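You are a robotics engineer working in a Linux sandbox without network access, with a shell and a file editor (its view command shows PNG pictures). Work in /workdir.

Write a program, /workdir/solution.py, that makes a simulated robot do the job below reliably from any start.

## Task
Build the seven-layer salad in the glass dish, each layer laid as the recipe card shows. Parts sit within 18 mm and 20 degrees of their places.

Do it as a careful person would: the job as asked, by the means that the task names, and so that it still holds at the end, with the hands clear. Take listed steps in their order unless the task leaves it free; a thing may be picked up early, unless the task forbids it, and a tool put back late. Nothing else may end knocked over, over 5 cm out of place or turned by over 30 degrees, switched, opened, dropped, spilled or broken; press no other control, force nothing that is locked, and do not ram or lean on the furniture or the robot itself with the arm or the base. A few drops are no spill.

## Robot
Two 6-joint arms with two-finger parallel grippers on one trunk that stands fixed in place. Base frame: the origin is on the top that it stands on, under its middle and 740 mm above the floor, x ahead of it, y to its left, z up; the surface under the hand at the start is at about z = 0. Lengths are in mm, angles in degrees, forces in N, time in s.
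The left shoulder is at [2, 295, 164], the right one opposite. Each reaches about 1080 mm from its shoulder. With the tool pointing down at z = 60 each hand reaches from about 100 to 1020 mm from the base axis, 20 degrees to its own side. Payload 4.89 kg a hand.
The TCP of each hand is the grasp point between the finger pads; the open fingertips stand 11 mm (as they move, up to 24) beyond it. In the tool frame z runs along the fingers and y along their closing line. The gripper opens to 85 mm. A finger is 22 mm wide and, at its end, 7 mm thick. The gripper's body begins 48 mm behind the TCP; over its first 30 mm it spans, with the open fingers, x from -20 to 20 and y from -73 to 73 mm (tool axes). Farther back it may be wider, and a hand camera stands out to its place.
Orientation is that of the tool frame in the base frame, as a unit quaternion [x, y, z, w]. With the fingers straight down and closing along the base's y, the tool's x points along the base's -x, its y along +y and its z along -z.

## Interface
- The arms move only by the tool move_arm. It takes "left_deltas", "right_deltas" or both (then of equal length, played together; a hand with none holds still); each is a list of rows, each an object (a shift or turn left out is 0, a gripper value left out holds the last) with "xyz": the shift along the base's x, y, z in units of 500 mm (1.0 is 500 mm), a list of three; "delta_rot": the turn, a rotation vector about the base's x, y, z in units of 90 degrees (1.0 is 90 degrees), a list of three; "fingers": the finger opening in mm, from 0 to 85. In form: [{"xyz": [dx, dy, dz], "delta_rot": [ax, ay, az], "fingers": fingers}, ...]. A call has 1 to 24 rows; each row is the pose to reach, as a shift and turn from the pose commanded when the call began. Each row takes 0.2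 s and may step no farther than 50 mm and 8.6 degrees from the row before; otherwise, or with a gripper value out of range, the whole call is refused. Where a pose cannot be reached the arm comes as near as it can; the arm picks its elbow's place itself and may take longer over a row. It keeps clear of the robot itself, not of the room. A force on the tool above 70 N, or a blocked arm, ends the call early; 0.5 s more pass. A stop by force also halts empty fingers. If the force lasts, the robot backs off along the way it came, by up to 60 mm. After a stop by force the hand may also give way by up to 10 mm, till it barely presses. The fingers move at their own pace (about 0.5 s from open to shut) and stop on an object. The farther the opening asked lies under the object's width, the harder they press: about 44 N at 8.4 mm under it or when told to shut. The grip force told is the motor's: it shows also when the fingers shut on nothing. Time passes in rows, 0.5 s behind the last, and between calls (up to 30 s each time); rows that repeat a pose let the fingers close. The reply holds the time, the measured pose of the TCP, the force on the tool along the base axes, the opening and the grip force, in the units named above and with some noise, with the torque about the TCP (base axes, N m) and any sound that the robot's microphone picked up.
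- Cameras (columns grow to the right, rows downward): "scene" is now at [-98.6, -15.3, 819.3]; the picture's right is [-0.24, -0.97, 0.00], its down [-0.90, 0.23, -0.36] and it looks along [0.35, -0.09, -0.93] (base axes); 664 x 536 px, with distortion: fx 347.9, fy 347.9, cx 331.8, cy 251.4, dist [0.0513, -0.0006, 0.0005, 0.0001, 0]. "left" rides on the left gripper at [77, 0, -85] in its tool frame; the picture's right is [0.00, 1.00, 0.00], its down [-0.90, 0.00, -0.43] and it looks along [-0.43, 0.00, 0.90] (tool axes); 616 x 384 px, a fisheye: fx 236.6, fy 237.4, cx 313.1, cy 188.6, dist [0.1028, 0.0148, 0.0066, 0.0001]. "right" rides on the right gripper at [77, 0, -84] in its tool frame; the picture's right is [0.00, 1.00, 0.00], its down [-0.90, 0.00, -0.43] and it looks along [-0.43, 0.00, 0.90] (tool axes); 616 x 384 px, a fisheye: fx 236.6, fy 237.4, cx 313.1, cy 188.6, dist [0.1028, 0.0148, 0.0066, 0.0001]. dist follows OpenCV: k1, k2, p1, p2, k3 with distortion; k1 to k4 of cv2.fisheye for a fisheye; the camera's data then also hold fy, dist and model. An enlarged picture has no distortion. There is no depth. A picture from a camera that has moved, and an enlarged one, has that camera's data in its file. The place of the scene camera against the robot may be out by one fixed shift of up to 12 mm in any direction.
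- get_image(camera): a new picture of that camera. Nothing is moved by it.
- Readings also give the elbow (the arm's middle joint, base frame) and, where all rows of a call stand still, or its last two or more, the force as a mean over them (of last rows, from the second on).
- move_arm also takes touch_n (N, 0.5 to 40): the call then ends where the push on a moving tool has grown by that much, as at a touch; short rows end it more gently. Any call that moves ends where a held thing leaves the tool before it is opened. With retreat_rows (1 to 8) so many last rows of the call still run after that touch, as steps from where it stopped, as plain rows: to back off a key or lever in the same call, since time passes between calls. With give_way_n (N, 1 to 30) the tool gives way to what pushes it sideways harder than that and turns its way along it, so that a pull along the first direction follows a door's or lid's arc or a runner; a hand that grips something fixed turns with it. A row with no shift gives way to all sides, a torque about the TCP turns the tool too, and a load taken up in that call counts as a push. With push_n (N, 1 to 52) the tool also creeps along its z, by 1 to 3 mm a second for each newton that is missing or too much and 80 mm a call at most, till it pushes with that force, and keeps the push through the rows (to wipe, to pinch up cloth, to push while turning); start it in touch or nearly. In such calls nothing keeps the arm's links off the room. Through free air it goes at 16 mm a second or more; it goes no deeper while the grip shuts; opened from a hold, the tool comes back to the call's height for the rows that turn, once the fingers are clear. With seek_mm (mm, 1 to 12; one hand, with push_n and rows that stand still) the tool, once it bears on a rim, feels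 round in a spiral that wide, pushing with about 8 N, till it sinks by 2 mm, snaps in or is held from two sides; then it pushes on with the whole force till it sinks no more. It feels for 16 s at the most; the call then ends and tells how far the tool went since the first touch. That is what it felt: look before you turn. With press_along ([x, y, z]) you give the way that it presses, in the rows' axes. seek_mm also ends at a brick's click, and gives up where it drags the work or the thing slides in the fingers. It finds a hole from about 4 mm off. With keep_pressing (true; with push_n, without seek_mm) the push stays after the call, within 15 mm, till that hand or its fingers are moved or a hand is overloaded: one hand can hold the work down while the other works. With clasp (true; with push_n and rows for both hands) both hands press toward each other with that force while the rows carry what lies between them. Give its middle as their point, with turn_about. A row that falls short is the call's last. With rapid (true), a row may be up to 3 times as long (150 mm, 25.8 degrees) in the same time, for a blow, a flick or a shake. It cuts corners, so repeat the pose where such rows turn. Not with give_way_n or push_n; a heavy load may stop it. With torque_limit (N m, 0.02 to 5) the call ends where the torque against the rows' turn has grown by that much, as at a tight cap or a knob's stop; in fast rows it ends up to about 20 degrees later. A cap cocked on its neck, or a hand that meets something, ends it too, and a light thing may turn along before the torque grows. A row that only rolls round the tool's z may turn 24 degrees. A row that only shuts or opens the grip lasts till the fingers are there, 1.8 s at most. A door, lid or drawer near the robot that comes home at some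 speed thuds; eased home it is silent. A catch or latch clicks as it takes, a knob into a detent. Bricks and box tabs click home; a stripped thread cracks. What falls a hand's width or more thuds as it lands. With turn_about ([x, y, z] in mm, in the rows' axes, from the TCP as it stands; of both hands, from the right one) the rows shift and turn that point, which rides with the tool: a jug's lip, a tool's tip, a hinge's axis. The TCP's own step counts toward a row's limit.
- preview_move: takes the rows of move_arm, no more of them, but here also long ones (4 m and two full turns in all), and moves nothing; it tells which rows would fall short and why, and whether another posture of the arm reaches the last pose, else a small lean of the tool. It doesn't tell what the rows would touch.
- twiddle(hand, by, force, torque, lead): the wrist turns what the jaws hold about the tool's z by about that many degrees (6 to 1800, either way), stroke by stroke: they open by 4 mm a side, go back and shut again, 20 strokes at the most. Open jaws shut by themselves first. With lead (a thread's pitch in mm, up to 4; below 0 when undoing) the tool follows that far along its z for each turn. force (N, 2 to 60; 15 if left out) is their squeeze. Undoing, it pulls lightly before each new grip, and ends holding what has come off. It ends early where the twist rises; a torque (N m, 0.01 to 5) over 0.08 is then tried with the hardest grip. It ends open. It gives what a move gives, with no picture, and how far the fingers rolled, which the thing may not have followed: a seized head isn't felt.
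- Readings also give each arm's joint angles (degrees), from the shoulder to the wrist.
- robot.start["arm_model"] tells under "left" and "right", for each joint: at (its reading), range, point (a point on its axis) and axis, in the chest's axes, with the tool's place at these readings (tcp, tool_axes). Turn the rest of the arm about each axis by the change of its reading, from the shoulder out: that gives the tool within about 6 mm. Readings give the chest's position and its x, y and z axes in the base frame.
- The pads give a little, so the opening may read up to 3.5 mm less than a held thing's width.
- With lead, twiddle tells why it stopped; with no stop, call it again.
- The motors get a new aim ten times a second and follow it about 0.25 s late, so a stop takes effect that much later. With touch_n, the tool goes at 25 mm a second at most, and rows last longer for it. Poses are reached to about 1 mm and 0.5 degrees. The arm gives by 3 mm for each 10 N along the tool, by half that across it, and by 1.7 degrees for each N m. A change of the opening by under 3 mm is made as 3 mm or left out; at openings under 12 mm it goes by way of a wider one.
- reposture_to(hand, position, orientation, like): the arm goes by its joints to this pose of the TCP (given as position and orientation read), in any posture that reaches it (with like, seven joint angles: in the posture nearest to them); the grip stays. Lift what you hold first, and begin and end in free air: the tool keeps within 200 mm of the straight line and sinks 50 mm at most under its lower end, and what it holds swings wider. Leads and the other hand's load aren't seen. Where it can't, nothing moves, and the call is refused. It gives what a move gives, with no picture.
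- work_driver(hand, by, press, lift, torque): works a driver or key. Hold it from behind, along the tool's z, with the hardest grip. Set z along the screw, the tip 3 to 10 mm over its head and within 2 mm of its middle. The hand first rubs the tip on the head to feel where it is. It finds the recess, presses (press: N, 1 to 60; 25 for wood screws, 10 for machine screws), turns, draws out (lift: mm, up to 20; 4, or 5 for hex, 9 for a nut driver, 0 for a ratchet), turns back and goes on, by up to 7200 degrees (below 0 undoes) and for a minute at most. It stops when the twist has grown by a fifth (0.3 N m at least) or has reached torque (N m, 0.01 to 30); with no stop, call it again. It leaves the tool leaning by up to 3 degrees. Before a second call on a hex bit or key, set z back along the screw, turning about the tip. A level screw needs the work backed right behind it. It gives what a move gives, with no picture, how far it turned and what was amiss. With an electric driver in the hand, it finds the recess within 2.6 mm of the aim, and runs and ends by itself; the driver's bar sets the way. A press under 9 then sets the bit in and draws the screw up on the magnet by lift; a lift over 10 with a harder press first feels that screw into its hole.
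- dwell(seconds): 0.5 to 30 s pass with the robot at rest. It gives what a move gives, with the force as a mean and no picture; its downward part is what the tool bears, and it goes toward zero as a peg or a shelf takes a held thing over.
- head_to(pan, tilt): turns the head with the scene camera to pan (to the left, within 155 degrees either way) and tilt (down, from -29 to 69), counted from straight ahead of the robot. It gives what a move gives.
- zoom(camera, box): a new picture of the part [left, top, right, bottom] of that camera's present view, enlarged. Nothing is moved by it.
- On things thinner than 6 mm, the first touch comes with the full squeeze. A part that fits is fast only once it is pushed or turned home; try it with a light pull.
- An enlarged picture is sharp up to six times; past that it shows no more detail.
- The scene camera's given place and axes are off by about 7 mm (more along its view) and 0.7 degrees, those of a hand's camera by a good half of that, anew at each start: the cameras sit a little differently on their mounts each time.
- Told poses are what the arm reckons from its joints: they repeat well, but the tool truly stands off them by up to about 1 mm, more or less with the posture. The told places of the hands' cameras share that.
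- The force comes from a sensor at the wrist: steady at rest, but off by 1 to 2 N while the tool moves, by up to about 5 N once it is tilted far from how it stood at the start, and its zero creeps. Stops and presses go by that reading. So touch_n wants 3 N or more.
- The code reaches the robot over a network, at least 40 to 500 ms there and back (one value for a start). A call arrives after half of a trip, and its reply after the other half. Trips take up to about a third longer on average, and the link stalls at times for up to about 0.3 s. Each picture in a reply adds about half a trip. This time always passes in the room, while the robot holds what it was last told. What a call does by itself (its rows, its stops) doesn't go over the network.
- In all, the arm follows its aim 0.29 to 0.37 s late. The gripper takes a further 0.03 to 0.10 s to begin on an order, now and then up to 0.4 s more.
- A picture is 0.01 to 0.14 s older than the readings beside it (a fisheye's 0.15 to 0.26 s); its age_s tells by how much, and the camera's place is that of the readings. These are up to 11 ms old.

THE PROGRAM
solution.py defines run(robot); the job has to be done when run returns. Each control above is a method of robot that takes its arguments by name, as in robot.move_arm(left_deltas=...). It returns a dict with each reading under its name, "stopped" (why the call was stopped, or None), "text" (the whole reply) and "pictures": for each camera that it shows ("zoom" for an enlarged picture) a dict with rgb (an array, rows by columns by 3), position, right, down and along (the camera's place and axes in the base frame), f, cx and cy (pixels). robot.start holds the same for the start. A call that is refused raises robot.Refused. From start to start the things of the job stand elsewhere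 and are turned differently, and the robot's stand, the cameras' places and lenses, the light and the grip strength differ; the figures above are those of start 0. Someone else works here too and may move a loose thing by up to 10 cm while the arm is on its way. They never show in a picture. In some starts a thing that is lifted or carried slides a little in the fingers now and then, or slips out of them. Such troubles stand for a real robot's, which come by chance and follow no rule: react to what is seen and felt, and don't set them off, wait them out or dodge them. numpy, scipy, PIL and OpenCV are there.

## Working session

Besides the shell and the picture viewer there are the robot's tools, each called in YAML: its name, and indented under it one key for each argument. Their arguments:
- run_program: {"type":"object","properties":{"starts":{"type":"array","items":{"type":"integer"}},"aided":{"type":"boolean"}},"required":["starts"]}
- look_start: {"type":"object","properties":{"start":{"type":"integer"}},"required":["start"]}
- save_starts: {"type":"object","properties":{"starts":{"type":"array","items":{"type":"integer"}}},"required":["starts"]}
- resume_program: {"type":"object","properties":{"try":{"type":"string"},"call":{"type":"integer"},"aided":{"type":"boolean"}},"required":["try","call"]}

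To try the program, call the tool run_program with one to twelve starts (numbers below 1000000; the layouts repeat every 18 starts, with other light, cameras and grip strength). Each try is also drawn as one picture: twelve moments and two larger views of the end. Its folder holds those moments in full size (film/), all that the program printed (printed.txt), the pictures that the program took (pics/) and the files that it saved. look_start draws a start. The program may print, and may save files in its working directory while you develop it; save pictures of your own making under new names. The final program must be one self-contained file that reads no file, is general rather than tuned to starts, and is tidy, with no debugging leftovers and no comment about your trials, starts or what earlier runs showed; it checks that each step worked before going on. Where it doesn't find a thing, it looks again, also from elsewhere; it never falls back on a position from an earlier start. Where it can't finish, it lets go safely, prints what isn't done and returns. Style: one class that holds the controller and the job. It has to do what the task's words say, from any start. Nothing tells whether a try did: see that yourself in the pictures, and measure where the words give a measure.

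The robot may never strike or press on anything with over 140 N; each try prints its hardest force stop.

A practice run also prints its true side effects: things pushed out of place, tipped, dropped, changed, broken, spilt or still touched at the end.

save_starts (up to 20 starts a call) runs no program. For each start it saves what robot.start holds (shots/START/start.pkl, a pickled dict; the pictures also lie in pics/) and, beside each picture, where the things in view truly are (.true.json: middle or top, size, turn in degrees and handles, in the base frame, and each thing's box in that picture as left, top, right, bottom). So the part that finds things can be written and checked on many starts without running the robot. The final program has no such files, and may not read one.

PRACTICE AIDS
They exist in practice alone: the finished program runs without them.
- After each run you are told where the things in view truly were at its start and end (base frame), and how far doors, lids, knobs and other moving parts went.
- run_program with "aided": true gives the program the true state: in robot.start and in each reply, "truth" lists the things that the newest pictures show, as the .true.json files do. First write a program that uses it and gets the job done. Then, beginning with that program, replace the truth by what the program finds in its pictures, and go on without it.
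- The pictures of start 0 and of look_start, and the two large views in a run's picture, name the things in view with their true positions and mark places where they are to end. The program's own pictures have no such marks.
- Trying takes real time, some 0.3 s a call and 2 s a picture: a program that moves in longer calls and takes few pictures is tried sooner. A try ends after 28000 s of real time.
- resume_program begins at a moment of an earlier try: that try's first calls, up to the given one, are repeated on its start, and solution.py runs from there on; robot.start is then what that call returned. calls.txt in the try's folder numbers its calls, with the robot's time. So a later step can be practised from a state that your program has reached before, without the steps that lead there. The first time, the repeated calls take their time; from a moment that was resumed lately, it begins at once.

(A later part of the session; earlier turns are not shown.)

run_program:
  starts: [1024,1025,1026,1027,1028,1030,1033,1039]
  aided: true

```text
start 1024: the program ran to its end; ended at 616 s after 453 calls; force stops 0; side effects: none; picture: runs/018_start1024/film.png
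truly, at the start (base frame, mm): glass dish middle [236.0, -106.0, 40.0], turned -88.0 degrees; iceberg slab middle [401.0, 215.0, 22.0], turned -89.0 degrees; cauliflower slice middle [376.0, 46.0, 18.0], turned -169.0 degrees; cauliflower slice middle [267.0, 78.0, 18.0], turned -125.0 degrees; onion slice middle [356.0, -236.0, 17.0], turned 88.0 degrees; onion slice middle [275.0, -276.0, 17.0], turned 56.0 degrees; celery stick middle [328.0, 218.0, 18.0], turned -91.0 degrees; celery stick middle [273.0, 212.0, 18.0], turned -89.0 degrees; pea pod middle [260.0, -342.0, 18.0], turned 102.0 degrees; pea pod middle [323.0, -527.0, 6.0], turned 83.0 degrees; pea pod middle [226.0, -473.0, 18.0], turned 83.0 degrees; cheddar slice middle [442.0, -480.0, 15.0], turned 1.0 degrees; bacon rasher middle [325.0, -405.0, 16.0], turned -89.0 degrees; bacon rasher middle [120.0, 204.0, 4.0], turned 150.0 degrees; recipe card middle [566.0, -32.0, 133.0], turned -87.0 degrees; prep board middle [319.0, -360.0, 6.0], turned -90.0 degrees
truly, at the end (base frame, mm): glass dish middle [236.0, -106.0, 40.0], turned -88.0 degrees; iceberg slab middle [236.0, -107.0, 16.0], turned -88.0 degrees; cauliflower slice middle [237.0, -142.0, 32.0], turned -89.0 degrees; onion slice middle [233.0, -70.0, 42.0], turned 91.0 degrees; onion slice middle [236.0, -142.0, 42.0], turned 58.0 degrees; celery stick middle [219.0, -107.0, 53.0], turned -88.0 degrees; celery stick middle [254.0, -106.0, 53.0], turned -88.0 degrees; pea pod middle [237.0, -146.0, 64.0], turned -88.0 degrees; pea pod middle [235.0, -64.0, 64.0], turned -88.0 degrees; pea pod middle [236.0, -105.0, 64.0], turned -88.0 degrees; cheddar slice middle [237.0, -106.0, 74.0], turned -88.0 degrees; bacon rasher middle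 [253.0, -106.0, 82.0], turned -88.0 degrees; bacon rasher middle [218.0, -106.0, 82.0], turned 92.0 degrees

start 1025: the program ran to its end; ended at 313 s after 209 calls; force stops 0; side effects: none; picture: runs/018_start1025/film.png
truly, at the start (base frame, mm): glass dish middle [281.0, 115.0, 40.0], turned -90.0 degrees; iceberg slab middle [411.0, 480.0, 22.0], turned 64.0 degrees; cauliflower slice middle [354.0, 280.0, 18.0], turned -106.0 degrees; cauliflower slice middle [237.0, 289.0, 18.0], turned 164.0 degrees; onion slice middle [395.0, -91.0, 17.0], turned -95.0 degrees; onion slice middle [311.0, -97.0, 17.0], turned 63.0 degrees; celery stick middle [323.0, 418.0, 18.0], turned -88.0 degrees; celery stick middle [253.0, 409.0, 18.0], turned -91.0 degrees; pea pod middle [251.0, -157.0, 18.0], turned -101.0 degrees; pea pod middle [248.0, -297.0, 18.0], turned -37.0 degrees; pea pod middle [320.0, -15.0, 6.0], turned -94.0 degrees; cheddar slice middle [437.0, -236.0, 15.0], turned -13.0 degrees; bacon rasher middle [324.0, -223.0, 16.0], turned -94.0 degrees; bacon rasher middle [182.0, 474.0, 4.0], turned 94.0 degrees; recipe card middle [595.0, 89.0, 133.0], turned -90.0 degrees; prep board middle [317.0, 369.0, 6.0], turned -87.0 degrees
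truly, at the end (base frame, mm): glass dish middle [281.0, 115.0, 40.0], turned -90.0 degrees; iceberg slab middle [388.0, 476.0, 22.0], turned 64.0 degrees; cauliflower slice middle [354.0, 280.0, 18.0], turned -106.0 degrees; cauliflower slice middle [237.0, 289.0, 18.0], turned 164.0 degrees; onion slice middle [395.0, -91.0, 17.0], turned -95.0 degrees; onion slice middle [311.0, -97.0, 17.0], turned 63.0 degrees; celery stick middle [323.0, 418.0, 18.0], turned -88.0 degrees; celery stick middle [253.0, 409.0, 18.0], turned -91.0 degrees; pea pod middle [251.0, -157.0, 18.0], turned -101.0 degrees; pea pod middle [248.0, -297.0, 18.0], turned -37.0 degrees; pea pod middle [320.0, -15.0, 6.0], turned -94.0 degrees; cheddar slice middle [437.0, -236.0, 15.0], turned -13.0 degrees; bacon rasher middle [324.0, -223.0, 16.0], turned -94.0 degrees; bacon rasher middle [182.0, 474.0, 4.0], turned 94.0 degrees
Setback: the dish is not where it was seen.
Setback: the left hand has no free grip on the lettuce.
Setback: the left hand has no free grip on the lettuce.
Setback: the dish is not where it was seen.
Setback: the dish is not where it was seen.
Setback: the left hand has no free grip on the lettuce.
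Setback: the dish is not where it was seen.
Not done: the lettuce layer and those above it.

start 1026: the program ran to its end; ended at 583 s after 443 calls; force stops 0; side effects: none; picture: runs/018_start1026/film.png
truly, at the start (base frame, mm): glass dish middle [295.0, -99.0, 40.0], turned 160.0 degrees; iceberg slab middle [421.0, 281.0, 22.0], turned -70.0 degrees; cauliflower slice middle [370.0, 52.0, 18.0], turned 67.0 degrees; cauliflower slice middle [271.0, 56.0, 18.0], turned -111.0 degrees; onion slice middle [422.0, -232.0, 17.0], turned 1.0 degrees; onion slice middle [261.0, -249.0, 17.0], turned 60.0 degrees; celery stick middle [315.0, 193.0, 18.0], turned -91.0 degrees; celery stick middle [274.0, 277.0, 18.0], turned -89.0 degrees; pea pod middle [401.0, -441.0, 18.0], turned 177.0 degrees; pea pod middle [236.0, -374.0, 18.0], turned -57.0 degrees; pea pod middle [244.0, -458.0, 18.0], turned -80.0 degrees; cheddar slice middle [416.0, -329.0, 16.0], turned 160.0 degrees; bacon rasher middle [323.0, -410.0, 16.0], turned -89.0 degrees; bacon rasher middle [167.0, 154.0, 12.0], turned -172.0 degrees; recipe card middle [587.0, -51.0, 133.0], turned -94.0 degrees; prep board middle [319.0, 169.0, 6.0], turned -90.0 degrees
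truly, at the end (base frame, mm): glass dish middle [295.0, -99.0, 40.0], turned 160.0 degrees; iceberg slab middle [295.0, -99.0, 16.0], turned -19.0 degrees; cauliflower slice middle [262.0, -88.0, 32.0], turned -21.0 degrees; onion slice middle [329.0, -108.0, 42.0], turned 32.0 degrees; onion slice middle [263.0, -87.0, 42.0], turned 40.0 degrees; celery stick middle [290.0, -116.0, 53.0], turned -20.0 degrees; celery stick middle [301.0, -83.0, 53.0], turned -20.0 degrees; pea pod middle [256.0, -85.0, 64.0], turned -20.0 degrees; pea pod middle [337.0, -113.0, 64.0], turned -19.0 degrees; pea pod middle [295.0, -99.0, 64.0], turned -20.0 degrees; cheddar slice middle [295.0, -99.0, 74.0], turned 160.0 degrees; bacon rasher middle [302.0, -82.0, 82.0], turned -20.0 degrees; bacon rasher middle [289.0, -116.0, 82.0], turned 160.0 degrees

start 1027: the program ran to its end; ended at 738 s after 463 calls; force stops 0; side effects: none; picture: runs/018_start1027/film.png
truly, at the start (base frame, mm): glass dish middle [230.0, 125.0, 40.0], turned -29.0 degrees; iceberg slab middle [405.0, 488.0, 21.0], turned 85.0 degrees; cauliflower slice middle [368.0, 291.0, 18.0], turned -98.0 degrees; cauliflower slice middle [304.0, 387.0, 18.0], turned 90.0 degrees; onion slice middle [395.0, -123.0, 17.0], turned -36.0 degrees; onion slice middle [264.0, -47.0, 17.0], turned -106.0 degrees; celery stick middle [306.0, 507.0, 18.0], turned -84.0 degrees; celery stick middle [242.0, 453.0, 18.0], turned -84.0 degrees; pea pod middle [299.0, -116.0, 18.0], turned -73.0 degrees; pea pod middle [243.0, -146.0, 18.0], turned -179.0 degrees; pea pod middle [245.0, -248.0, 18.0], turned -80.0 degrees; cheddar slice middle [359.0, -227.0, 16.0], turned -171.0 degrees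; bacon rasher middle [318.0, -303.0, 12.0], turned 172.0 degrees; bacon rasher middle [162.0, 287.0, 13.0], turned 5.0 degrees; recipe card middle [569.0, 130.0, 133.0], turned -96.0 degrees; prep board middle [318.0, -154.0, 6.0], turned -90.0 degrees
truly, at the end (base frame, mm): glass dish middle [230.0, 125.0, 40.0], turned -29.0 degrees; iceberg slab middle [230.0, 125.0, 16.0], turned 150.0 degrees; cauliflower slice middle [199.0, 143.0, 32.0], turned -31.0 degrees; cauliflower slice middle [261.0, 107.0, 32.0], turned -30.0 degrees; onion slice middle [199.0, 142.0, 42.0], turned -136.0 degrees; celery stick middle [220.0, 109.0, 53.0], turned -30.0 degrees; celery stick middle [238.0, 141.0, 53.0], turned -29.0 degrees; pea pod middle [194.0, 146.0, 64.0], turned -29.0 degrees; pea pod middle [267.0, 105.0, 64.0], turned -30.0 degrees; pea pod middle [230.0, 126.0, 64.0], turned -30.0 degrees; cheddar slice middle [231.0, 125.0, 74.0], turned 150.0 degrees; bacon rasher middle [221.0, 109.0, 82.0], turned 151.0 degrees; bacon rasher middle [239.0, 140.0, 82.0], turned -29.0 degrees
Setback: the cheddar is no longer where it was seen.

start 1028: the program ran to its end; ended at 658 s after 452 calls; force stops 0; side effects: none; picture: runs/018_start1028/film.png
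truly, at the start (base frame, mm): glass dish middle [342.0, 22.0, 40.0], turned -176.0 degrees; iceberg slab middle [431.0, 341.0, 22.0], turned 51.0 degrees; cauliflower slice middle [383.0, 153.0, 18.0], turned -34.0 degrees; cauliflower slice middle [246.0, 135.0, 18.0], turned 13.0 degrees; onion slice middle [402.0, -127.0, 17.0], turned -160.0 degrees; onion slice middle [309.0, -136.0, 17.0], turned -21.0 degrees; celery stick middle [323.0, 314.0, 18.0], turned -90.0 degrees; celery stick middle [269.0, 306.0, 18.0], turned -88.0 degrees; pea pod middle [239.0, -250.0, 18.0], turned -92.0 degrees; pea pod middle [242.0, -304.0, 18.0], turned -84.0 degrees; pea pod middle [246.0, -357.0, 18.0], turned -76.0 degrees; cheddar slice middle [432.0, -280.0, 15.0], turned -76.0 degrees; bacon rasher middle [332.0, -403.0, 15.0], turned -87.0 degrees; bacon rasher middle [101.0, 133.0, 4.0], turned -149.0 degrees; recipe card middle [587.0, -10.0, 133.0], turned -90.0 degrees; prep board middle [312.0, -259.0, 6.0], turned -86.0 degrees
truly, at the end (base frame, mm): glass dish middle [342.0, 22.0, 40.0], turned -176.0 degrees; iceberg slab middle [342.0, 23.0, 16.0], turned 3.0 degrees; cauliflower slice middle [307.0, 21.0, 32.0], turned 2.0 degrees; cauliflower slice middle [378.0, 24.0, 32.0], turned 4.0 degrees; onion slice middle [305.0, 20.0, 42.0], turned -157.0 degrees; onion slice middle [378.0, 25.0, 42.0], turned -17.0 degrees; celery stick middle [344.0, 5.0, 53.0], turned -177.0 degrees; celery stick middle [340.0, 40.0, 53.0], turned -176.0 degrees; pea pod middle [299.0, 20.0, 64.0], turned 3.0 degrees; pea pod middle [384.0, 24.0, 64.0], turned 3.0 degrees; pea pod middle [342.0, 22.0, 64.0], turned 3.0 degrees; cheddar slice middle [342.0, 23.0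, 74.0], turned 3.0 degrees; bacon rasher middle [340.0, 42.0, 82.0], turned -177.0 degrees; bacon rasher middle [344.0, 4.0, 82.0], turned -177.0 degrees

start 1030: the program ran to its end; ended at 655 s after 534 calls; force stops 0; side effects: none; picture: runs/018_start1030/film.png
truly, at the start (base frame, mm): glass dish middle [174.0, -84.0, 40.0], turned 1.0 degrees; iceberg slab middle [355.0, 306.0, 21.0], turned 147.0 degrees; cauliflower slice middle [313.0, 80.0, 18.0], turned 156.0 degrees; cauliflower slice middle [198.0, 82.0, 18.0], turned -52.0 degrees; onion slice middle [373.0, -252.0, 17.0], turned -122.0 degrees; onion slice middle [247.0, -214.0, 13.0], turned -18.0 degrees; celery stick middle [253.0, 235.0, 18.0], turned -81.0 degrees; celery stick middle [200.0, 220.0, 18.0], turned -79.0 degrees; pea pod middle [191.0, -349.0, 18.0], turned -97.0 degrees; pea pod middle [218.0, -429.0, 18.0], turned 20.0 degrees; pea pod middle [238.0, -504.0, 18.0], turned 63.0 degrees; cheddar slice middle [352.0, -377.0, 16.0], turned -118.0 degrees; bacon rasher middle [269.0, -410.0, 16.0], turned -90.0 degrees; bacon rasher middle [76.0, 209.0, 4.0], turned 110.0 degrees; recipe card middle [537.0, -70.0, 133.0], turned -86.0 degrees; prep board middle [252.0, 187.0, 6.0], turned -80.0 degrees
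truly, at the end (base frame, mm): glass dish middle [174.0, -84.0, 40.0], turned 1.0 degrees; iceberg slab middle [175.0, -84.0, 16.0], turned -179.0 degrees; cauliflower slice middle [139.0, -86.0, 32.0], turned 0.0 degrees; cauliflower slice middle [210.0, -83.0, 32.0], turned 0.0 degrees; onion slice middle [139.0, -84.0, 42.0], turned 23.0 degrees; celery stick middle [174.0, -102.0, 53.0], turned 1.0 degrees; celery stick middle [175.0, -66.0, 53.0], turned 1.0 degrees; pea pod middle [132.0, -85.0, 64.0], turned 1.0 degrees; pea pod middle [216.0, -83.0, 64.0], turned 2.0 degrees; pea pod middle [174.0, -83.0, 64.0], turned 2.0 degrees; cheddar slice middle [172.0, -86.0, 74.0], turned -178.0 degrees; bacon rasher middle [174.0, -67.0, 82.0], turned -179.0 degrees; bacon rasher middle [176.0, -100.0, 82.0], turned -179.0 degrees
Setback: the right hand has no free grip on the pea pod.

start 1033: the program ran to its end; ended at 544 s after 481 calls; force stops 0; side effects: none; picture: runs/018_start1033/film.png
truly, at the start (base frame, mm): glass dish middle [259.0, -26.0, 40.0], turned -10.0 degrees; iceberg slab middle [427.0, 229.0, 22.0], turned -67.0 degrees; cauliflower slice middle [414.0, 93.0, 18.0], turned 77.0 degrees; cauliflower slice middle [285.0, 136.0, 18.0], turned 10.0 degrees; onion slice middle [399.0, -187.0, 17.0], turned 141.0 degrees; onion slice middle [225.0, -207.0, 17.0], turned 97.0 degrees; celery stick middle [338.0, 257.0, 18.0], turned -91.0 degrees; celery stick middle [270.0, 333.0, 18.0], turned -107.0 degrees; pea pod middle [246.0, -296.0, 18.0], turned -96.0 degrees; pea pod middle [263.0, -347.0, 18.0], turned -76.0 degrees; pea pod middle [322.0, -231.0, 18.0], turned 179.0 degrees; cheddar slice middle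 [399.0, -355.0, 16.0], turned -91.0 degrees; bacon rasher middle [272.0, -460.0, 12.0], turned 7.0 degrees; bacon rasher middle [177.0, 287.0, 11.0], turned 45.0 degrees; recipe card middle [594.0, -45.0, 133.0], turned -90.0 degrees; prep board middle [319.0, -310.0, 6.0], turned -90.0 degrees
truly, at the end (base frame, mm): glass dish middle [259.0, -26.0, 40.0], turned -10.0 degrees; iceberg slab middle [261.0, -26.0, 16.0], turned -11.0 degrees; cauliflower slice middle [295.0, -33.0, 32.0], turned -12.0 degrees; cauliflower slice middle [224.0, -20.0, 32.0], turned -11.0 degrees; onion slice middle [294.0, -33.0, 42.0], turned 130.0 degrees; onion slice middle [222.0, -19.0, 42.0], turned 87.0 degrees; celery stick middle [256.0, -45.0, 53.0], turned -11.0 degrees; celery stick middle [262.0, -8.0, 53.0], turned 170.0 degrees; pea pod middle [300.0, -33.0, 64.0], turned -10.0 degrees; pea pod middle [258.0, -27.0, 64.0], turned -10.0 degrees; cheddar slice middle [258.0, -26.0, 74.0], turned -11.0 degrees; bacon rasher middle [261.0, -6.0, 82.0], turned 170.0 degrees; bacon rasher middle [255.0, -45.0, 82.0], turned -11.0 degrees
Setback: the left hand has no free grip on the bacon.
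Setback: the left hand has no free grip on the bacon.

start 1039: the program ran to its end; ended at 625 s after 490 calls; force stops 0; side effects: none; picture: runs/018_start1039/film.png
truly, at the start (base frame, mm): glass dish middle [346.0, -66.0, 40.0], turned -88.0 degrees; iceberg slab middle [415.0, 313.0, 22.0], turned 9.0 degrees; cauliflower slice middle [404.0, 116.0, 18.0], turned 74.0 degrees; cauliflower slice middle [285.0, 125.0, 18.0], turned 9.0 degrees; onion slice middle [405.0, -234.0, 17.0], turned 174.0 degrees; onion slice middle [225.0, -276.0, 17.0], turned -21.0 degrees; celery stick middle [318.0, 242.0, 18.0], turned -85.0 degrees; celery stick middle [264.0, 231.0, 18.0], turned -83.0 degrees; pea pod middle [259.0, -367.0, 18.0], turned 38.0 degrees; pea pod middle [281.0, -523.0, 6.0], turned -85.0 degrees; pea pod middle [367.0, -499.0, 18.0], turned -97.0 degrees; cheddar slice middle [437.0, -389.0, 16.0], turned -129.0 degrees; bacon rasher middle [325.0, -405.0, 16.0], turned -89.0 degrees; bacon rasher middle [170.0, 304.0, 13.0], turned -153.0 degrees; recipe card middle [565.0, -85.0, 133.0], turned -93.0 degrees; prep board middle [319.0, -360.0, 6.0], turned -90.0 degrees
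truly, at the end (base frame, mm): glass dish middle [345.0, -66.0, 40.0], turned -88.0 degrees; iceberg slab middle [346.0, -66.0, 16.0], turned 91.0 degrees; cauliflower slice middle [347.0, -102.0, 32.0], turned -90.0 degrees; cauliflower slice middle [344.0, -30.0, 32.0], turned -88.0 degrees; onion slice middle [346.0, -102.0, 42.0], turned 175.0 degrees; onion slice middle [344.0, -31.0, 42.0], turned -20.0 degrees; celery stick middle [328.0, -64.0, 53.0], turned -88.0 degrees; celery stick middle [363.0, -64.0, 53.0], turned -88.0 degrees; pea pod middle [347.0, -109.0, 64.0], turned -88.0 degrees; pea pod middle [345.0, -66.0, 64.0], turned -88.0 degrees; pea pod middle [345.0, -24.0, 64.0], turned -88.0 degrees; cheddar slice middle [345.0, -67.0, 74.0], turned -88.0 degrees; bacon rasher middle [327.0, -67.0, 82.0], turned -88.0 degrees; bacon rasher middle [365.0, -65.0, 82.0], turned -88.0 degrees
```

```bash
cd /workdir; ls; ls runs | tail -30; wc -l src/*; cat dev/mk.sh
```

```text
dev
pics
runs
shots
solution.py
src
start0
tmp
011_start1010
011_start1012
011_start1015
012_start1008
012_start1012
012_start1013
012_start1015
013_start1009
013_start1011
013_start1013
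013_start1014
014_start3
015_start1016
015_start1017
015_start1018
015_start1019
015_start1020
015_start1021
015_start1022
015_start1023
016_start1023
017_start1023
018_start1024
018_start1025
018_start1026
018_start1027
018_start1028
018_start1030
018_start1033
018_start1039
  292 src/10_head.py
  221 src/20_vision.py
  663 src/30_job.py
 1176 total
#!/bin/bash
cd /workdir; cat src/*.py > solution.py; [ "$1" = final ] || cat dev/hook.py >> solution.py; python3 -c "import ast;ast.parse(open('solution.py').read())" && wc -l solution.py
```

```bash
cd /workdir; cat src/10_head.py
```

```text
"""Builds the seven-layer salad in the glass dish, as the recipe card shows it.

A pose is (x, y, z, yaw, pitch, roll) in mm and degrees. A piece's x axis is its
long way. A hand's frame has z against the fingers, y along their closing line
and the camera on its -x side, so that a pose with no turn points straight down.
"""
from functools import cache
from itertools import product
from types import SimpleNamespace as Record

import cv2
import numpy as np
from scipy.optimize import least_squares
from scipy.spatial import ConvexHull
from scipy.spatial.transform import Rotation


# ------------------------------------------------------------------ geometry

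def at(x=0.0, y=0.0, z=0.0, yaw=0.0, pitch=0.0, roll=0.0):
    return np.array([x, y, z, yaw, pitch, roll], float)


def frame(pose):
    """The 4 x 4 matrix of a pose."""
    matrix = np.eye(4)
    matrix[:3, :3] = Rotation.from_euler("ZYX", pose[3:], degrees=True).as_matrix()
    matrix[:3, 3] = pose[:3]
    return matrix


def pose_of(matrix):
    return np.r_[matrix[:3, 3], Rotation.from_matrix(matrix[:3, :3]).as_euler("ZYX", degrees=True)]


def carry(matrix, points):
    return np.asarray(points, float) @ matrix[:3, :3].T + matrix[:3, 3]


def compose(*poses):
    """Each pose taken in the frame of the one before."""
    return pose_of(np.linalg.multi_dot([np.eye(4), *map(frame, poses)]))


def inverse(pose):
    return pose_of(np.linalg.inv(frame(pose)))


def wrap(angle, period=360):
    return (angle + period / 2) % period - period / 2


def tilt_of(pose):
    return np.degrees(np.arccos(np.clip(frame(pose)[2, 2], -1, 1)))


def apart(one, other):
    """The distance between two poses or points, seen from above."""
    return np.hypot(one[0] - other[0], one[1] - other[1])


def path_through(way, step, turn):
    """Poses from the first of `way` through the others, at most `step` mm and `turn` degrees apart."""
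    path = []
    for start, end in zip(way, way[1:]):
        yaw, pitch, roll = np.abs(end - start)[3:]
        count = np.ceil(max(np.linalg.norm((end - start)[:3]) / step, np.hypot(yaw + roll, pitch) / turn) - 0.02)
        path += list(np.linspace(start, end, int(count) + 1)[1:])
    return path or [way[-1]]


def turns_along(start, path):
    """The rotation vectors from the start to each pose; they run on past a half turn."""
    turns, last = [], np.array([0.0, 0.0, 0.0, 1.0])
    for pose in path:
        quaternion = Rotation.from_matrix(frame(pose)[:3, :3] @ frame(start)[:3, :3].T).as_quat()
        last = quaternion * np.copysign(1, quaternion @ last)
        sine = np.linalg.norm(last[:3]) + 1e-12
        turns.append(last[:3] / sine * 2 * np.degrees(np.arctan2(sine, last[3])))
    return turns


def round_about(corners, marks):
    """The points at the shares `marks` of the way round a polygon."""
    ring = np.vstack([corners, corners[:1]]).astype(float)
    run = np.r_[0, np.cumsum(np.linalg.norm(np.diff(ring, axis=0), axis=1))]
    return np.c_[tuple(np.interp(marks * run[-1], run, column) for column in ring.T)]


def rounded(length, width, radius):
    """The corner points of a rectangle with rounded corners."""
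    turns = np.radians([quarter * 90 + step * 15 for quarter in range(4) for step in range(7)])
    corners = np.repeat([[1, 1], [-1, 1], [-1, -1], [1, -1]], 7, axis=0)
    return corners * [length / 2 - radius, width / 2 - radius] + radius * np.c_[np.cos(turns), np.sin(turns)]


def mirrored(quarter):
    """A whole outline from its first quarter."""
    half = np.vstack([quarter, np.array(quarter)[::-1] * [-1, 1]])
    return np.vstack([half, -half])


# ------------------------------------------------------- things and the recipe

def make_kind(name, corners, height, period, tilts, edges, cue, step, hue=(-9, 9), yellow=(-9, 9)):
    """Describes a kind of thing.

    corners: its outline from above, anticlockwise. period: the turn after which it looks the
    same (0 if round). tilts: how far its pitch and roll are likely to vary. edges: the heights
    over its middle of the edge that a camera sees on its far and on its near side. cue: the mix
    of redness, blueness and brightness that is higher on it than beside it, by `step` at a clear
    edge. hue, yellow: the ranges of its colour, against that of the table.
    """
    before, outline, after = (round_about(corners, (np.arange(96) + share) / 96) for share in (0.25, 0.5, 0.75))
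    normals = (after - before)[:, ::-1] * [1, -1] / np.linalg.norm(after - before, axis=1, keepdims=True)
    length, width = np.ptp(corners, axis=0)
    radius = ((length + width) / 2 - np.abs(corners).sum(axis=1).max()) / (2 - np.sqrt(2))
    face = np.vstack([np.c_[outline * share, np.full(96, edges[0])] for share in (0.25, 0.5, 0.75)])
    return Record(name=name, outline=outline, normals=normals, face=face, length=length, width=width, height=height,
                  radius=min(radius, width / 2), period=period, slack=at(20, 20, 10, 20 if period else 0, *tilts),
                  edges=edges, cue=np.float32(cue), step=step, hue=hue, yellow=yellow)


FLORET = [(30, -4), (29.8, 1.5), (27, 6), (27, 12.5), (23, 18), (17.5, 21), (12, 25.3), (5, 27.4), (-2, 26),
          (-12.5, 25.8), (-17.8, 21.3), (-19.5, 18), (-27.5, 12.5), (-29, 6), (-28.2, 1), (-30, -4),
          (-29.3, -9.5), (-23, -15), (-21.3, -20.8), (-17.5, -23), (-7.8, -19.3), (-7, -27), (6.4, -27.2),
          (7.2, -19.3), (17, -22.7), (22.5, -20), (25, -12.5)]
SLAB = mirrored([(72.2, 0), (70.3, 5), (70.2, 13), (64.5, 21.5), (60, 24.8), (51, 27), (33, 28.6), (0, 28)])
POD = [(x, y + 1.2 - 3 * (x / 35) ** 2) for x, y in mirrored([(35, 0), (33, 3), (28, 5.6), (18, 7.1), (0, 7.5)])]

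LETTUCE = make_kind("lettuce", SLAB, 20, period=180, tilts=(8, 8), edges=(10, -7.5),
                    cue=(-2, -1, 0), step=0.25, hue=(-0.42, -0.03), yellow=(0.1, 1.6))
CAULIFLOWER = make_kind("cauliflower", FLORET, 12, period=360, tilts=(8, 8), edges=(6, 6),
                        cue=(0.5, 0, 1), step=0.2, hue=(-0.2, 0.08), yellow=(-0.3, 0.8))
SHADED_CAULIFLOWER = make_kind("shaded cauliflower", FLORET, 12, period=360, tilts=(8, 8), edges=(6, -6),
                               cue=(1, 0.17, 0), step=0.06)
ONION = make_kind("onion", rounded(57, 57, 28.5), 9, period=0, tilts=(8, 8), edges=(4, -0.5),
                  cue=(1, 0.17, 0), step=0.2, hue=(0.03, 0.6), yellow=(-0.45, 0.28))
CELERY = make_kind("celery", rounded(132, 20.5, 1), 12, period=180, tilts=(5, 0), edges=(0, -4),
                   cue=(-2, -1, 0), step=0.25, hue=(-0.42, -0.12), yellow=(0.28, 1.6))
PEA = make_kind("pea pod", POD, 11, period=360, tilts=(5, 0), edges=(0, 0),
                cue=(-1, -0.1, 0), step=0.15, hue=(-1.2, -0.37), yellow=(0.3, 2.4))
CHEDDAR = make_kind("cheddar", rounded(120, 56, 1), 8, period=180, tilts=(8, 8), edges=(4, -4),
                    cue=(1.5, -1, 0), step=0.4, hue=(-0.03, 0.35), yellow=(0.3, 2.4))
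BACON = make_kind("bacon", rounded(124, 20.5, 1), 8, period=180, tilts=(5, 8), edges=(0, 0),
                  cue=(1, 0.17, 0), step=0.25, hue=(0.24, 1.3), yellow=(-0.1, 1.3))
DISH = make_kind("dish", rounded(182, 112, 19), 80, period=180, tilts=(0, 0), edges=(40, 40),
                 cue=(-2, 0, -1), step=0.1)
BOARD = make_kind("board", rounded(280, 230, 12), 12, period=180, tilts=(0, 0), edges=(6, 6),
                  cue=(-1, -0.17, 0), step=0.08, hue=(-0.3, -0.1), yellow=(-0.1, 0.4))
CARD = make_kind("card", rounded(305, 420, 1), 2, period=360, tilts=(2, 0), edges=(0, 0),
                 cue=(0, 0, 1), step=0.25, hue=(-0.12, 0.08), yellow=(-0.2, 0.4))

# The layers from the bottom up, with the poses of their pieces in the dish's frame.
RECIPE = [(LETTUCE, [at(z=-24)]),
          (CAULIFLOWER, [at(x=-36, z=-8), at(x=36, z=-8)]),
          (ONION, [at(x=-36, z=2.5), at(x=36, z=2.5)]),
          (CELERY, [at(y=-18, z=13), at(y=18, z=13)]),
          (PEA, [at(x=x, z=24.5, yaw=90) for x in (-42, 42, 0)]),
          (CHEDDAR, [at(z=34)]),
          (BACON, [at(y=-18, z=42), at(y=18, z=42)])]


def squeeze_for(kind):
    """How far under a piece's width the fingers are sent, and the least force that shows a hold."""
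    return (5.7, 0.8) if kind is CHEDDAR else (4, 2) if kind is BACON else (6.5, 2.5)  # both break in a firm grip


def turn_off(kind, pose, slot):
    """How far a piece is turned from its slot; a pod does for its slot with either end ahead."""
    return wrap(pose[3] - slot[3], 180 if kind is PEA else kind.period) if kind.period else 0


def without(things, *others):
    return [thing for thing in things if not any(thing is other for other in others)]


def shell(kind, pose, margin=0.0):
    """Points round a thing's top and bottom face, `margin` mm outside of it."""
    ring = kind.outline + margin * kind.normals
    return carry(frame(pose), np.vstack([np.c_[ring, np.full(96, side * kind.height / 2)] for side in (1, -1)]))


def distance(thing, points, wider=0):
    """How far the points lie outside of a thing, taken `wider` by some mm, or of the room under it."""
    def outside(one, other):
        return np.hypot(one.clip(0), other.clip(0)) + np.maximum(one, other).clip(max=0)

    kind, local = thing.kind, carry(np.linalg.inv(frame(thing.pose)), points)
    side = outside(*(np.abs(local[:, :2]) - [kind.length / 2, kind.width / 2] + kind.radius).T) - kind.radius
    top = local[:, 2] - kind.height / 2
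    if kind is DISH:
        side -= 0.08 * top.clip(max=0)
        return np.minimum(outside(np.abs(side + 2.5) - 2.5 - wider, top), outside(side, top + 74))
    return outside(side - wider, top) - (15 if kind is CARD else 0)


def floor_under(points, things):
    """The height of the table, or of what lies on it, under each point."""
    heights = np.zeros(len(points))
    for thing in things:
        matrix = frame(thing.pose)
        lid, normal = carry(matrix, (0, 0, -34 if thing.kind is DISH else thing.kind.height / 2)), matrix[:3, 2]
        top = lid[2] - (points[:, :2] - lid[:2]) @ normal[:2] / normal[2]
        heights = np.maximum(heights, top * (distance(thing, np.c_[points[:, :2], top - 0.5]) < 0))
    return heights


def dropped(kind, pose, things):
    """Where a piece comes to lie if it falls flat from `pose`."""
    flat = pose * (1, 1, 0, 1, 0, 0)
    return flat + at(z=np.percentile(floor_under(carry(frame(flat), kind.face), things), 70) + kind.height / 2)


def rests(kind, pose, things):
    """The poses in which a piece can rest about there, flat or leaning on an edge."""
    own = np.vstack([kind.outline * share for share in np.linspace(0.05, 0.98, 16)])
    under = carry(frame(pose), np.c_[own, np.full(len(own), -kind.height / 2)])
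    floor = np.c_[under[:, :2] - pose[:2], floor_under(under, things)]
    facets = ConvexHull(np.vstack([floor, (0, 0, -99)]), qhull_options="QJ").equations
    facets = facets[facets[:, 2] > 0.7]
    planes = -facets[:, [0, 1, 3]] / facets[:, 2:3]
    weights = [(0, 0, 1), (3, 0, 1), (-3, 0, 1), (0, 3, 1), (0, -3, 1)]  # where its weight may bear
    for slope_x, slope_y, height in np.unique(planes[(planes @ np.transpose(weights)).argmin(axis=0)].round(2), axis=0):
        x, y, z = frame(at(yaw=-pose[3]))[:3, :3] @ (-slope_x, -slope_y, 1)
        stretch = np.linalg.norm((x, y, z))
        tilts = np.degrees([np.arctan(x), -np.arcsin(y / stretch)])
        yield at(*pose[:2], height + stretch * kind.height / 2, pose[3], *tilts)


def clearance(points, things, wider=0):
    """How near the points come to the table or to one of the things, 30 mm at the most."""
    low, high = points.min(axis=0) - 30, points.max(axis=0) + 30
    near = [thing for thing in things if np.linalg.norm(thing.pose[:3] - thing.pose[:3].clip(low, high))
            < np.hypot(thing.kind.length, thing.kind.width) / 2 + thing.kind.height / 2]
    return min([30, points[:, 2].min()] + [distance(thing, points, wider).min() for thing in near])


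# ----------------------------------------------------------------- the robot

SIDES = {"left": 1, "right": -1}
TOOL_AXES = np.diag([-1.0, 1.0, -1.0])  # the tool's axes in the hand's frame
CAMERA = np.array([-77.0, 0.0, 85.0])  # the camera's place in the hand's frame


def finger_reach(opening):
    """How far the fingertips stand beyond the TCP: they swing down as they close."""
    return np.sqrt(57.5 ** 2 - (opening / 2 - 5.5) ** 2) - 33


@cache
def hand_parts(opening):
    """Points on the fingers' parts and the palm, then on the camera and the wrist, in the hand's frame."""
    def prism(back, front, corners, count):
        ring = np.vstack([corners, round_about(corners, np.arange(count) / count)])
        return np.vstack([np.c_[np.full(len(ring), x), ring] for x in np.linspace(back, front, 4)])

    tip = np.array([opening / 2, -finger_reach(opening)])
    finger = [prism(-11, 11, tip + [(0, 0), (7.5, 0), (7.5, 38), (0, 38)], 14),
              prism(-14, 14, tip + [(2, 38), (7, 19), (12, 24), (13, 37), (30, 49), (30, 57), (2, 52)], 18),
              prism(-20, 20, np.array([tip + (2, 44), tip + (31, 54), (63 + opening / 14, 62 + opening / 4), (13, 82)]), 24)]
    box = np.array([(-1, 0), (1, 0), (1, 1), (-1, 1)])
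    return [*finger, *(part * [1, -1, 1] for part in finger), prism(-30, 30, box * (43, 75) + (0, 57), 24),
            prism(-110, -40, box * (28, 55) + (0, 66), 20), prism(-48, 48, box * (48, 170) + (0, 130), 16)]


def hand_points(opening):
    return np.vstack(hand_parts(round(opening)))


def from_base(hand, point):
    """The way from an arm's base axis to a point, seen from above."""
    return point[:2] - [60, 420 * SIDES[hand]]


def heading(hand, pose):
    """The hand's yaw at which its last joint stands in the middle of its range."""
    x, y = from_base(hand, carry(frame(pose), (0, 0, 242)))
    return np.degrees(np.arctan2(y, x) + SIDES[hand] * np.arcsin(133 / max(np.hypot(x, y), 140)))


def unwound(hand, pose):
    """The same pose with the yaw that the last joint allows."""
    middle = heading(hand, pose)
    return np.r_[pose[:3], middle + wrap(pose[3] - middle), pose[4:]]


def may_reach(hand, pose):
    """A rough test that spares the robot poses that are plainly out of reach."""
    wrist = carry(frame(pose), (0, 0, 242))
    out = np.linalg.norm(from_base(hand, wrist))
    return 245 < out and np.hypot(out - 110, wrist[2] - 164) < 808 and abs(wrap(pose[3] - heading(hand, pose))) < 168 and tilt_of(pose) < 55
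```

```bash
cd /workdir; cat src/20_vision.py
```

```text
# -------------------------------------------------------------------- vision

SEEN = 0.35  # the share of its outline that must show for a thing to count as seen


def tones(rgb):
    """Redness, blueness and brightness as logarithms, so that shade only adds to them."""
    red, green, blue = np.log(rgb.astype(np.float32) + 6).transpose(2, 0, 1)
    return np.dstack([red - green, blue - green, green])


def view_of(picture):
    """A picture as tones, with its camera's place and lens, and a mask of what it shows clearly."""
    place = np.eye(4)
    place[:3, :3] = Rotation.from_matrix(np.c_[picture["right"], picture["down"], picture["along"]]).as_matrix()
    place[:3, 3] = picture["position"]
    return Record(tones=tones(picture["rgb"]), clear=np.ones(picture["rgb"].shape[:2], np.float32), place=place,
                  focal=np.array([picture["f"], picture.get("fy", picture["f"])]),
                  centre=np.array([picture["cx"], picture["cy"]]), fisheye=picture.get("model") == "fisheye",
                  bends=picture.get("dist", np.zeros(4)))


def project(view, points, place=None):
    """The pixels of the points, and how many pixels a millimetre takes there."""
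    place = view.place if place is None else place
    seen = (np.asarray(points, float) - place[:3, 3]) @ place[:3, :3]
    across, depth = np.linalg.norm(seen[..., :2], axis=-1) + 1e-9, np.maximum(seen[..., 2], 1.0)
    if view.fisheye:
        ray, bends, depth = np.arctan2(across, seen[..., 2]), view.bends, np.hypot(across, depth)
    else:
        ray, bends = np.minimum(across / depth, 3), view.bends[:2]
    radius = ray * np.polyval(np.r_[bends[::-1], 1], ray ** 2)
    return seen[..., :2] * (radius / across)[..., None] * view.focal + view.centre, view.focal[0] / depth


def sample(image, pixels, outside=None):
    pixels = np.float32(pixels)
    border = cv2.BORDER_REPLICATE if outside is None else cv2.BORDER_CONSTANT
    return cv2.remap(image, pixels[..., 0], pixels[..., 1], cv2.INTER_LINEAR, None, border, outside or 0)


def in_sight(view, pixels):
    return sample(view.clear, pixels[None], 0)[0] > 0.99


def copied(view):
    """The same view with a mask of its own."""
    return Record(**{**vars(view), "clear": view.clear.copy()})


def hide(view, points):
    """Marks what lies behind the hull of the points as out of sight."""
    hull = cv2.convexHull(np.int32(project(view, points)[0].clip(-9000, 9000)))
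    cv2.fillConvexPoly(view.clear, hull, 0)


def merge(views, scale=1.2):
    """Joins views from one point, the later over the earlier, into one that looks straight down."""
    place = np.array([[0, -1, 0, 0], [-1, 0, 0, 0], [0, 0, -1, 0], [0, 0, 0, 1]], float)
    place[:3, 3] = views[0].place[:3, 3]
    ahead, aside = np.arange(1150, -200, -1 / scale), np.arange(750, -750, -1 / scale)
    ground = np.dstack([*np.meshgrid(ahead, aside, indexing="ij"), np.zeros((len(ahead), len(aside)))])
    merged = np.zeros(ground.shape, np.float32)
    for view in views:
        pixels = project(view, ground)[0]
        share = sample(cv2.blur(view.clear, (41, 41), borderType=cv2.BORDER_CONSTANT) * 2 - 1, pixels, 0).clip(0, 1)
        merged += share[..., None] * (sample(view.tones, pixels) - merged)
    return Record(tones=merged, clear=np.ones(ground.shape[:2], np.float32), place=place,
                  focal=np.full(2, scale * place[2, 3]), fisheye=False, bends=np.zeros(4),
                  centre=scale * np.array([aside[0] - place[1, 3], ahead[0] - place[0, 3]]))


def silhouette(kind, pose, view):
    """The points of a thing's edge that the camera sees, in the thing's own frame."""
    eye = carry(np.linalg.inv(frame(pose)), view.place[:3, 3])
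    facing = ((eye[:2] - kind.outline) * kind.normals).sum(axis=1) > 0
    return np.c_[kind.outline, np.where(facing, kind.edges[1], kind.edges[0])]


def find_edges(kind, pose, view, reach):
    """Looks up to `reach` mm to both sides of the expected outline for the real edge."""
    points, matrix = silhouette(kind, pose, view), frame(pose)
    pixels, scales = project(view, carry(matrix, points))
    sideways = np.c_[kind.normals[:, ::-1] * [-1, 1], np.zeros(len(points))]
    along = project(view, carry(matrix, points + sideways))[0] - pixels
    along /= np.linalg.norm(along, axis=1, keepdims=True) + 1e-9
    out = along[:, ::-1] * [-1, 1]
    scale = np.median(scales)
    blur = max(1.3, 0.55 * scale)
    offsets = np.arange(-int(2 * reach * scale + 6 * blur), int(2 * reach * scale + 6 * blur) + 1) / 2
    cue = view.tones @ kind.cue
    spread = min(3.0, kind.length / 50) * scale
    lines = pixels[:, None] + offsets[:, None] * out[:, None]
    profile = np.mean([sample(cue, lines + shift * spread * along[:, None]) for shift in np.linspace(-1, 1, 5)], 0)
    taps = np.arange(-int(6 * blur), int(6 * blur) + 1) / 2
    kernel = -taps * np.exp(-0.5 * (taps / blur) ** 2)
    steps = cv2.filter2D(profile, -1, kernel[None] / kernel.clip(0).sum()) / kind.step
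    merit = np.sqrt(steps.clip(0)) * np.exp(-0.5 * (offsets / (reach * scale)) ** 2)
    peaks = (steps >= np.roll(steps, 1, 1)) & (steps >= np.roll(steps, -1, 1)) & (np.abs(offsets) <= reach * scale)
    best = (merit * peaks).argmax(axis=1)
    rows = np.arange(len(points))
    shown = in_sight(view, pixels)
    weight = steps[rows, best].clip(0, 1) * peaks[rows, best] * shown
    return Record(points=points, out=out, found=lines[rows, best], weight=weight, shown=shown,
                  miss=np.abs(offsets[best]) / scale, scale=scale)


def fit(kind, pose, views, slack, reaches=(5, 3, 2), mount_slack=(0,) * 6):
    """Fits a thing's pose to its edges in the views, near `pose` by the `slack` of each value.

    With a mount_slack it also finds how the camera sits off its told place, and corrects the views.
    """
    slack = np.r_[slack, mount_slack].astype(float)
    free, start = slack > 0, np.r_[pose, np.zeros(6)]
    state, told = start.copy(), [view.place for view in views]

    def misfit(values, edges):
        state[free] = values
        matrix, mount = frame(state[:6]), frame(state[6:])
        misses = [(values - start[free]) / slack[free]]
        for view, place, edge in zip(views, told, edges):
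            pixels = project(view, carry(matrix, edge.points), place @ mount)[0]
            miss = ((pixels - edge.found) * edge.out).sum(axis=1) / edge.scale
            misses.append(edge.weight * miss / (1 + (miss / (0.2 * reach + 0.4)) ** 2) ** 0.35)
        return np.concatenate(misses)

    for reach in reaches:
        edges = [find_edges(kind, state[:6], view, reach) for view in views]
        state[free] = least_squares(misfit, state[free], args=(edges,), max_nfev=15).x
        for view, place in zip(views, told):
            view.place = place @ frame(state[6:])
    return state[:6].copy()


def coloured(kind, shades):
    """Where the tones are those of the kind."""
    hue, yellow = shades[..., 0] + 0.17 * shades[..., 1], -shades[..., 1]
    return (kind.hue[0] < hue) & (hue < kind.hue[1]) & (kind.yellow[0] < yellow) & (yellow < kind.yellow[1])


def shows_colour(kind, pose, view):
    """Whether a thing's face has its colour there; the brightest part may be washed out and is left out."""
    pixels = project(view, carry(frame(pose), kind.face))[0]
    shades = sample(view.tones, pixels[None])[0][in_sight(view, pixels)]
    return len(shades) >= 20 and coloured(kind, np.median(shades[shades[:, 2] <= np.percentile(shades[:, 2], 65)], axis=0))


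def support(kind, pose, view, band=1.5, part=slice(None)):
    """How much of the outline, or of a part of it, shows as an edge: from 0 to 1, and 0 where the colour is wrong."""
    if not shows_colour(kind, pose, view):
        return 0.0
    edge = find_edges(kind, pose, view, 3)
    on_edge, shown = (edge.weight * np.exp(-(edge.miss / max(band, band / edge.scale)) ** 4))[part], edge.shown[part]
    return float(on_edge.sum() / max(shown.sum(), 0.6 * len(shown)))


def search(kind, view, pose, radius, cell, swing, count):
    """Slides and turns the outline round `pose` on a grid; gives the likeliest poses."""
    size = np.hypot(kind.length, kind.width) / 2
    half = min(swing, kind.period / 2)
    turns = np.linspace(-half, half, 2 * int(np.ceil(half / np.degrees(2 * cell / size))) + 1)
    inner, margin = int(radius / cell), int(size / cell) + 4
    axis = np.arange(-inner - margin, inner + margin + 1) * cell
    grid = np.dstack(np.meshgrid(axis + pose[0], axis + pose[1], indexing="ij"))
    smooth = cv2.GaussianBlur(view.tones, (0, 0), max(0.7, 0.45 * cell * project(view, pose[:3])[1]))

    @cache
    def plan_at(level):
        pixels = project(view, np.dstack([grid, np.full(grid.shape[:2], level)]))[0]
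        return sample(smooth, pixels), sample(view.clear, pixels, 0)

    @cache
    def edge_map(level, heading):
        shades, clear = plan_at(level)
        slope_x, slope_y = np.gradient(shades @ kind.cue * 2 / kind.step)
        cos, sin = np.float32([np.cos(heading * np.pi / 12), np.sin(heading * np.pi / 12)])
        falling = -(slope_x * cos + slope_y * sin) - np.abs(slope_y * cos - slope_x * sin)
        falling = np.sqrt(falling.clip(0, 1.5)) * clear
        return 0.3 * falling + 0.7 * cv2.dilate(falling, np.ones((3, 3)))

    def under(image, point):
        row, column = np.rint((point[:2] - pose[:2]) / cell).astype(int) + margin
        return image[row:row + 2 * inner + 1, column:column + 2 * inner + 1]

    shades, clear = plan_at(pose[2] + kind.edges[0])
    colour = coloured(kind, cv2.GaussianBlur(shades, (0, 0), 2 / cell)) * clear
    best, best_turn = np.zeros((2, 2 * inner + 1, 2 * inner + 1), np.float32)
    for turn in turns:
        turned = pose + at(yaw=turn)
        normals = kind.normals @ frame(turned)[:2, :2].T
        headings = np.rint(np.arctan2(normals[:, 1], normals[:, 0]) * 12 / np.pi).astype(int) % 24
        score = sum(under(edge_map(round(point[2] / 3) * 3, heading), point) for point, heading
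                    in zip(carry(frame(turned), silhouette(kind, turned, view)), headings)) / len(headings)
        face = carry(frame(turned), kind.face[::9])
        score *= np.minimum(1, sum(under(colour, point) for point in face) / (0.6 * len(face)))
        best_turn[score > best] = turn
        best = np.maximum(best, score)
    poses = []
    while len(poses) < count and best.max() > 0.2:
        row, column = np.unravel_index(best.argmax(), best.shape)
        poses.append(pose + at((row - inner) * cell, (column - inner) * cell, yaw=best_turn[row, column]))
        taken = (carry(frame(poses[-1]), kind.face)[:, :2] - pose[:2]) / cell + inner
        cv2.fillConvexPoly(best, cv2.convexHull(np.int32(np.rint(taken[:, ::-1]))), 0)
    return poses


def detect(kind, view, guess, radius, count=1, swing=180):
    """Up to `count` things of a kind round the guess, the clearest first."""
    cell = np.clip(radius / 50, 1.5, 2.5) * (2 if kind.width > 200 else 1)
    poses = [fit(kind, pose, [view], kind.slack, (3 * cell, 2.5 * cell, 4, 2.5))
             for pose in search(kind, view, guess, radius, cell, swing, count + 3)]
    view, found = copied(view), []
    while poses and len(found) < count:
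        scores = [support(kind, pose, view) for pose in poses]
        if max(scores) < SEEN:
            break
        found.append(Record(kind=kind, pose=poses.pop(np.argmax(scores)), score=max(scores)))
        hide(view, shell(kind, found[-1].pose, 3))
    return found
```

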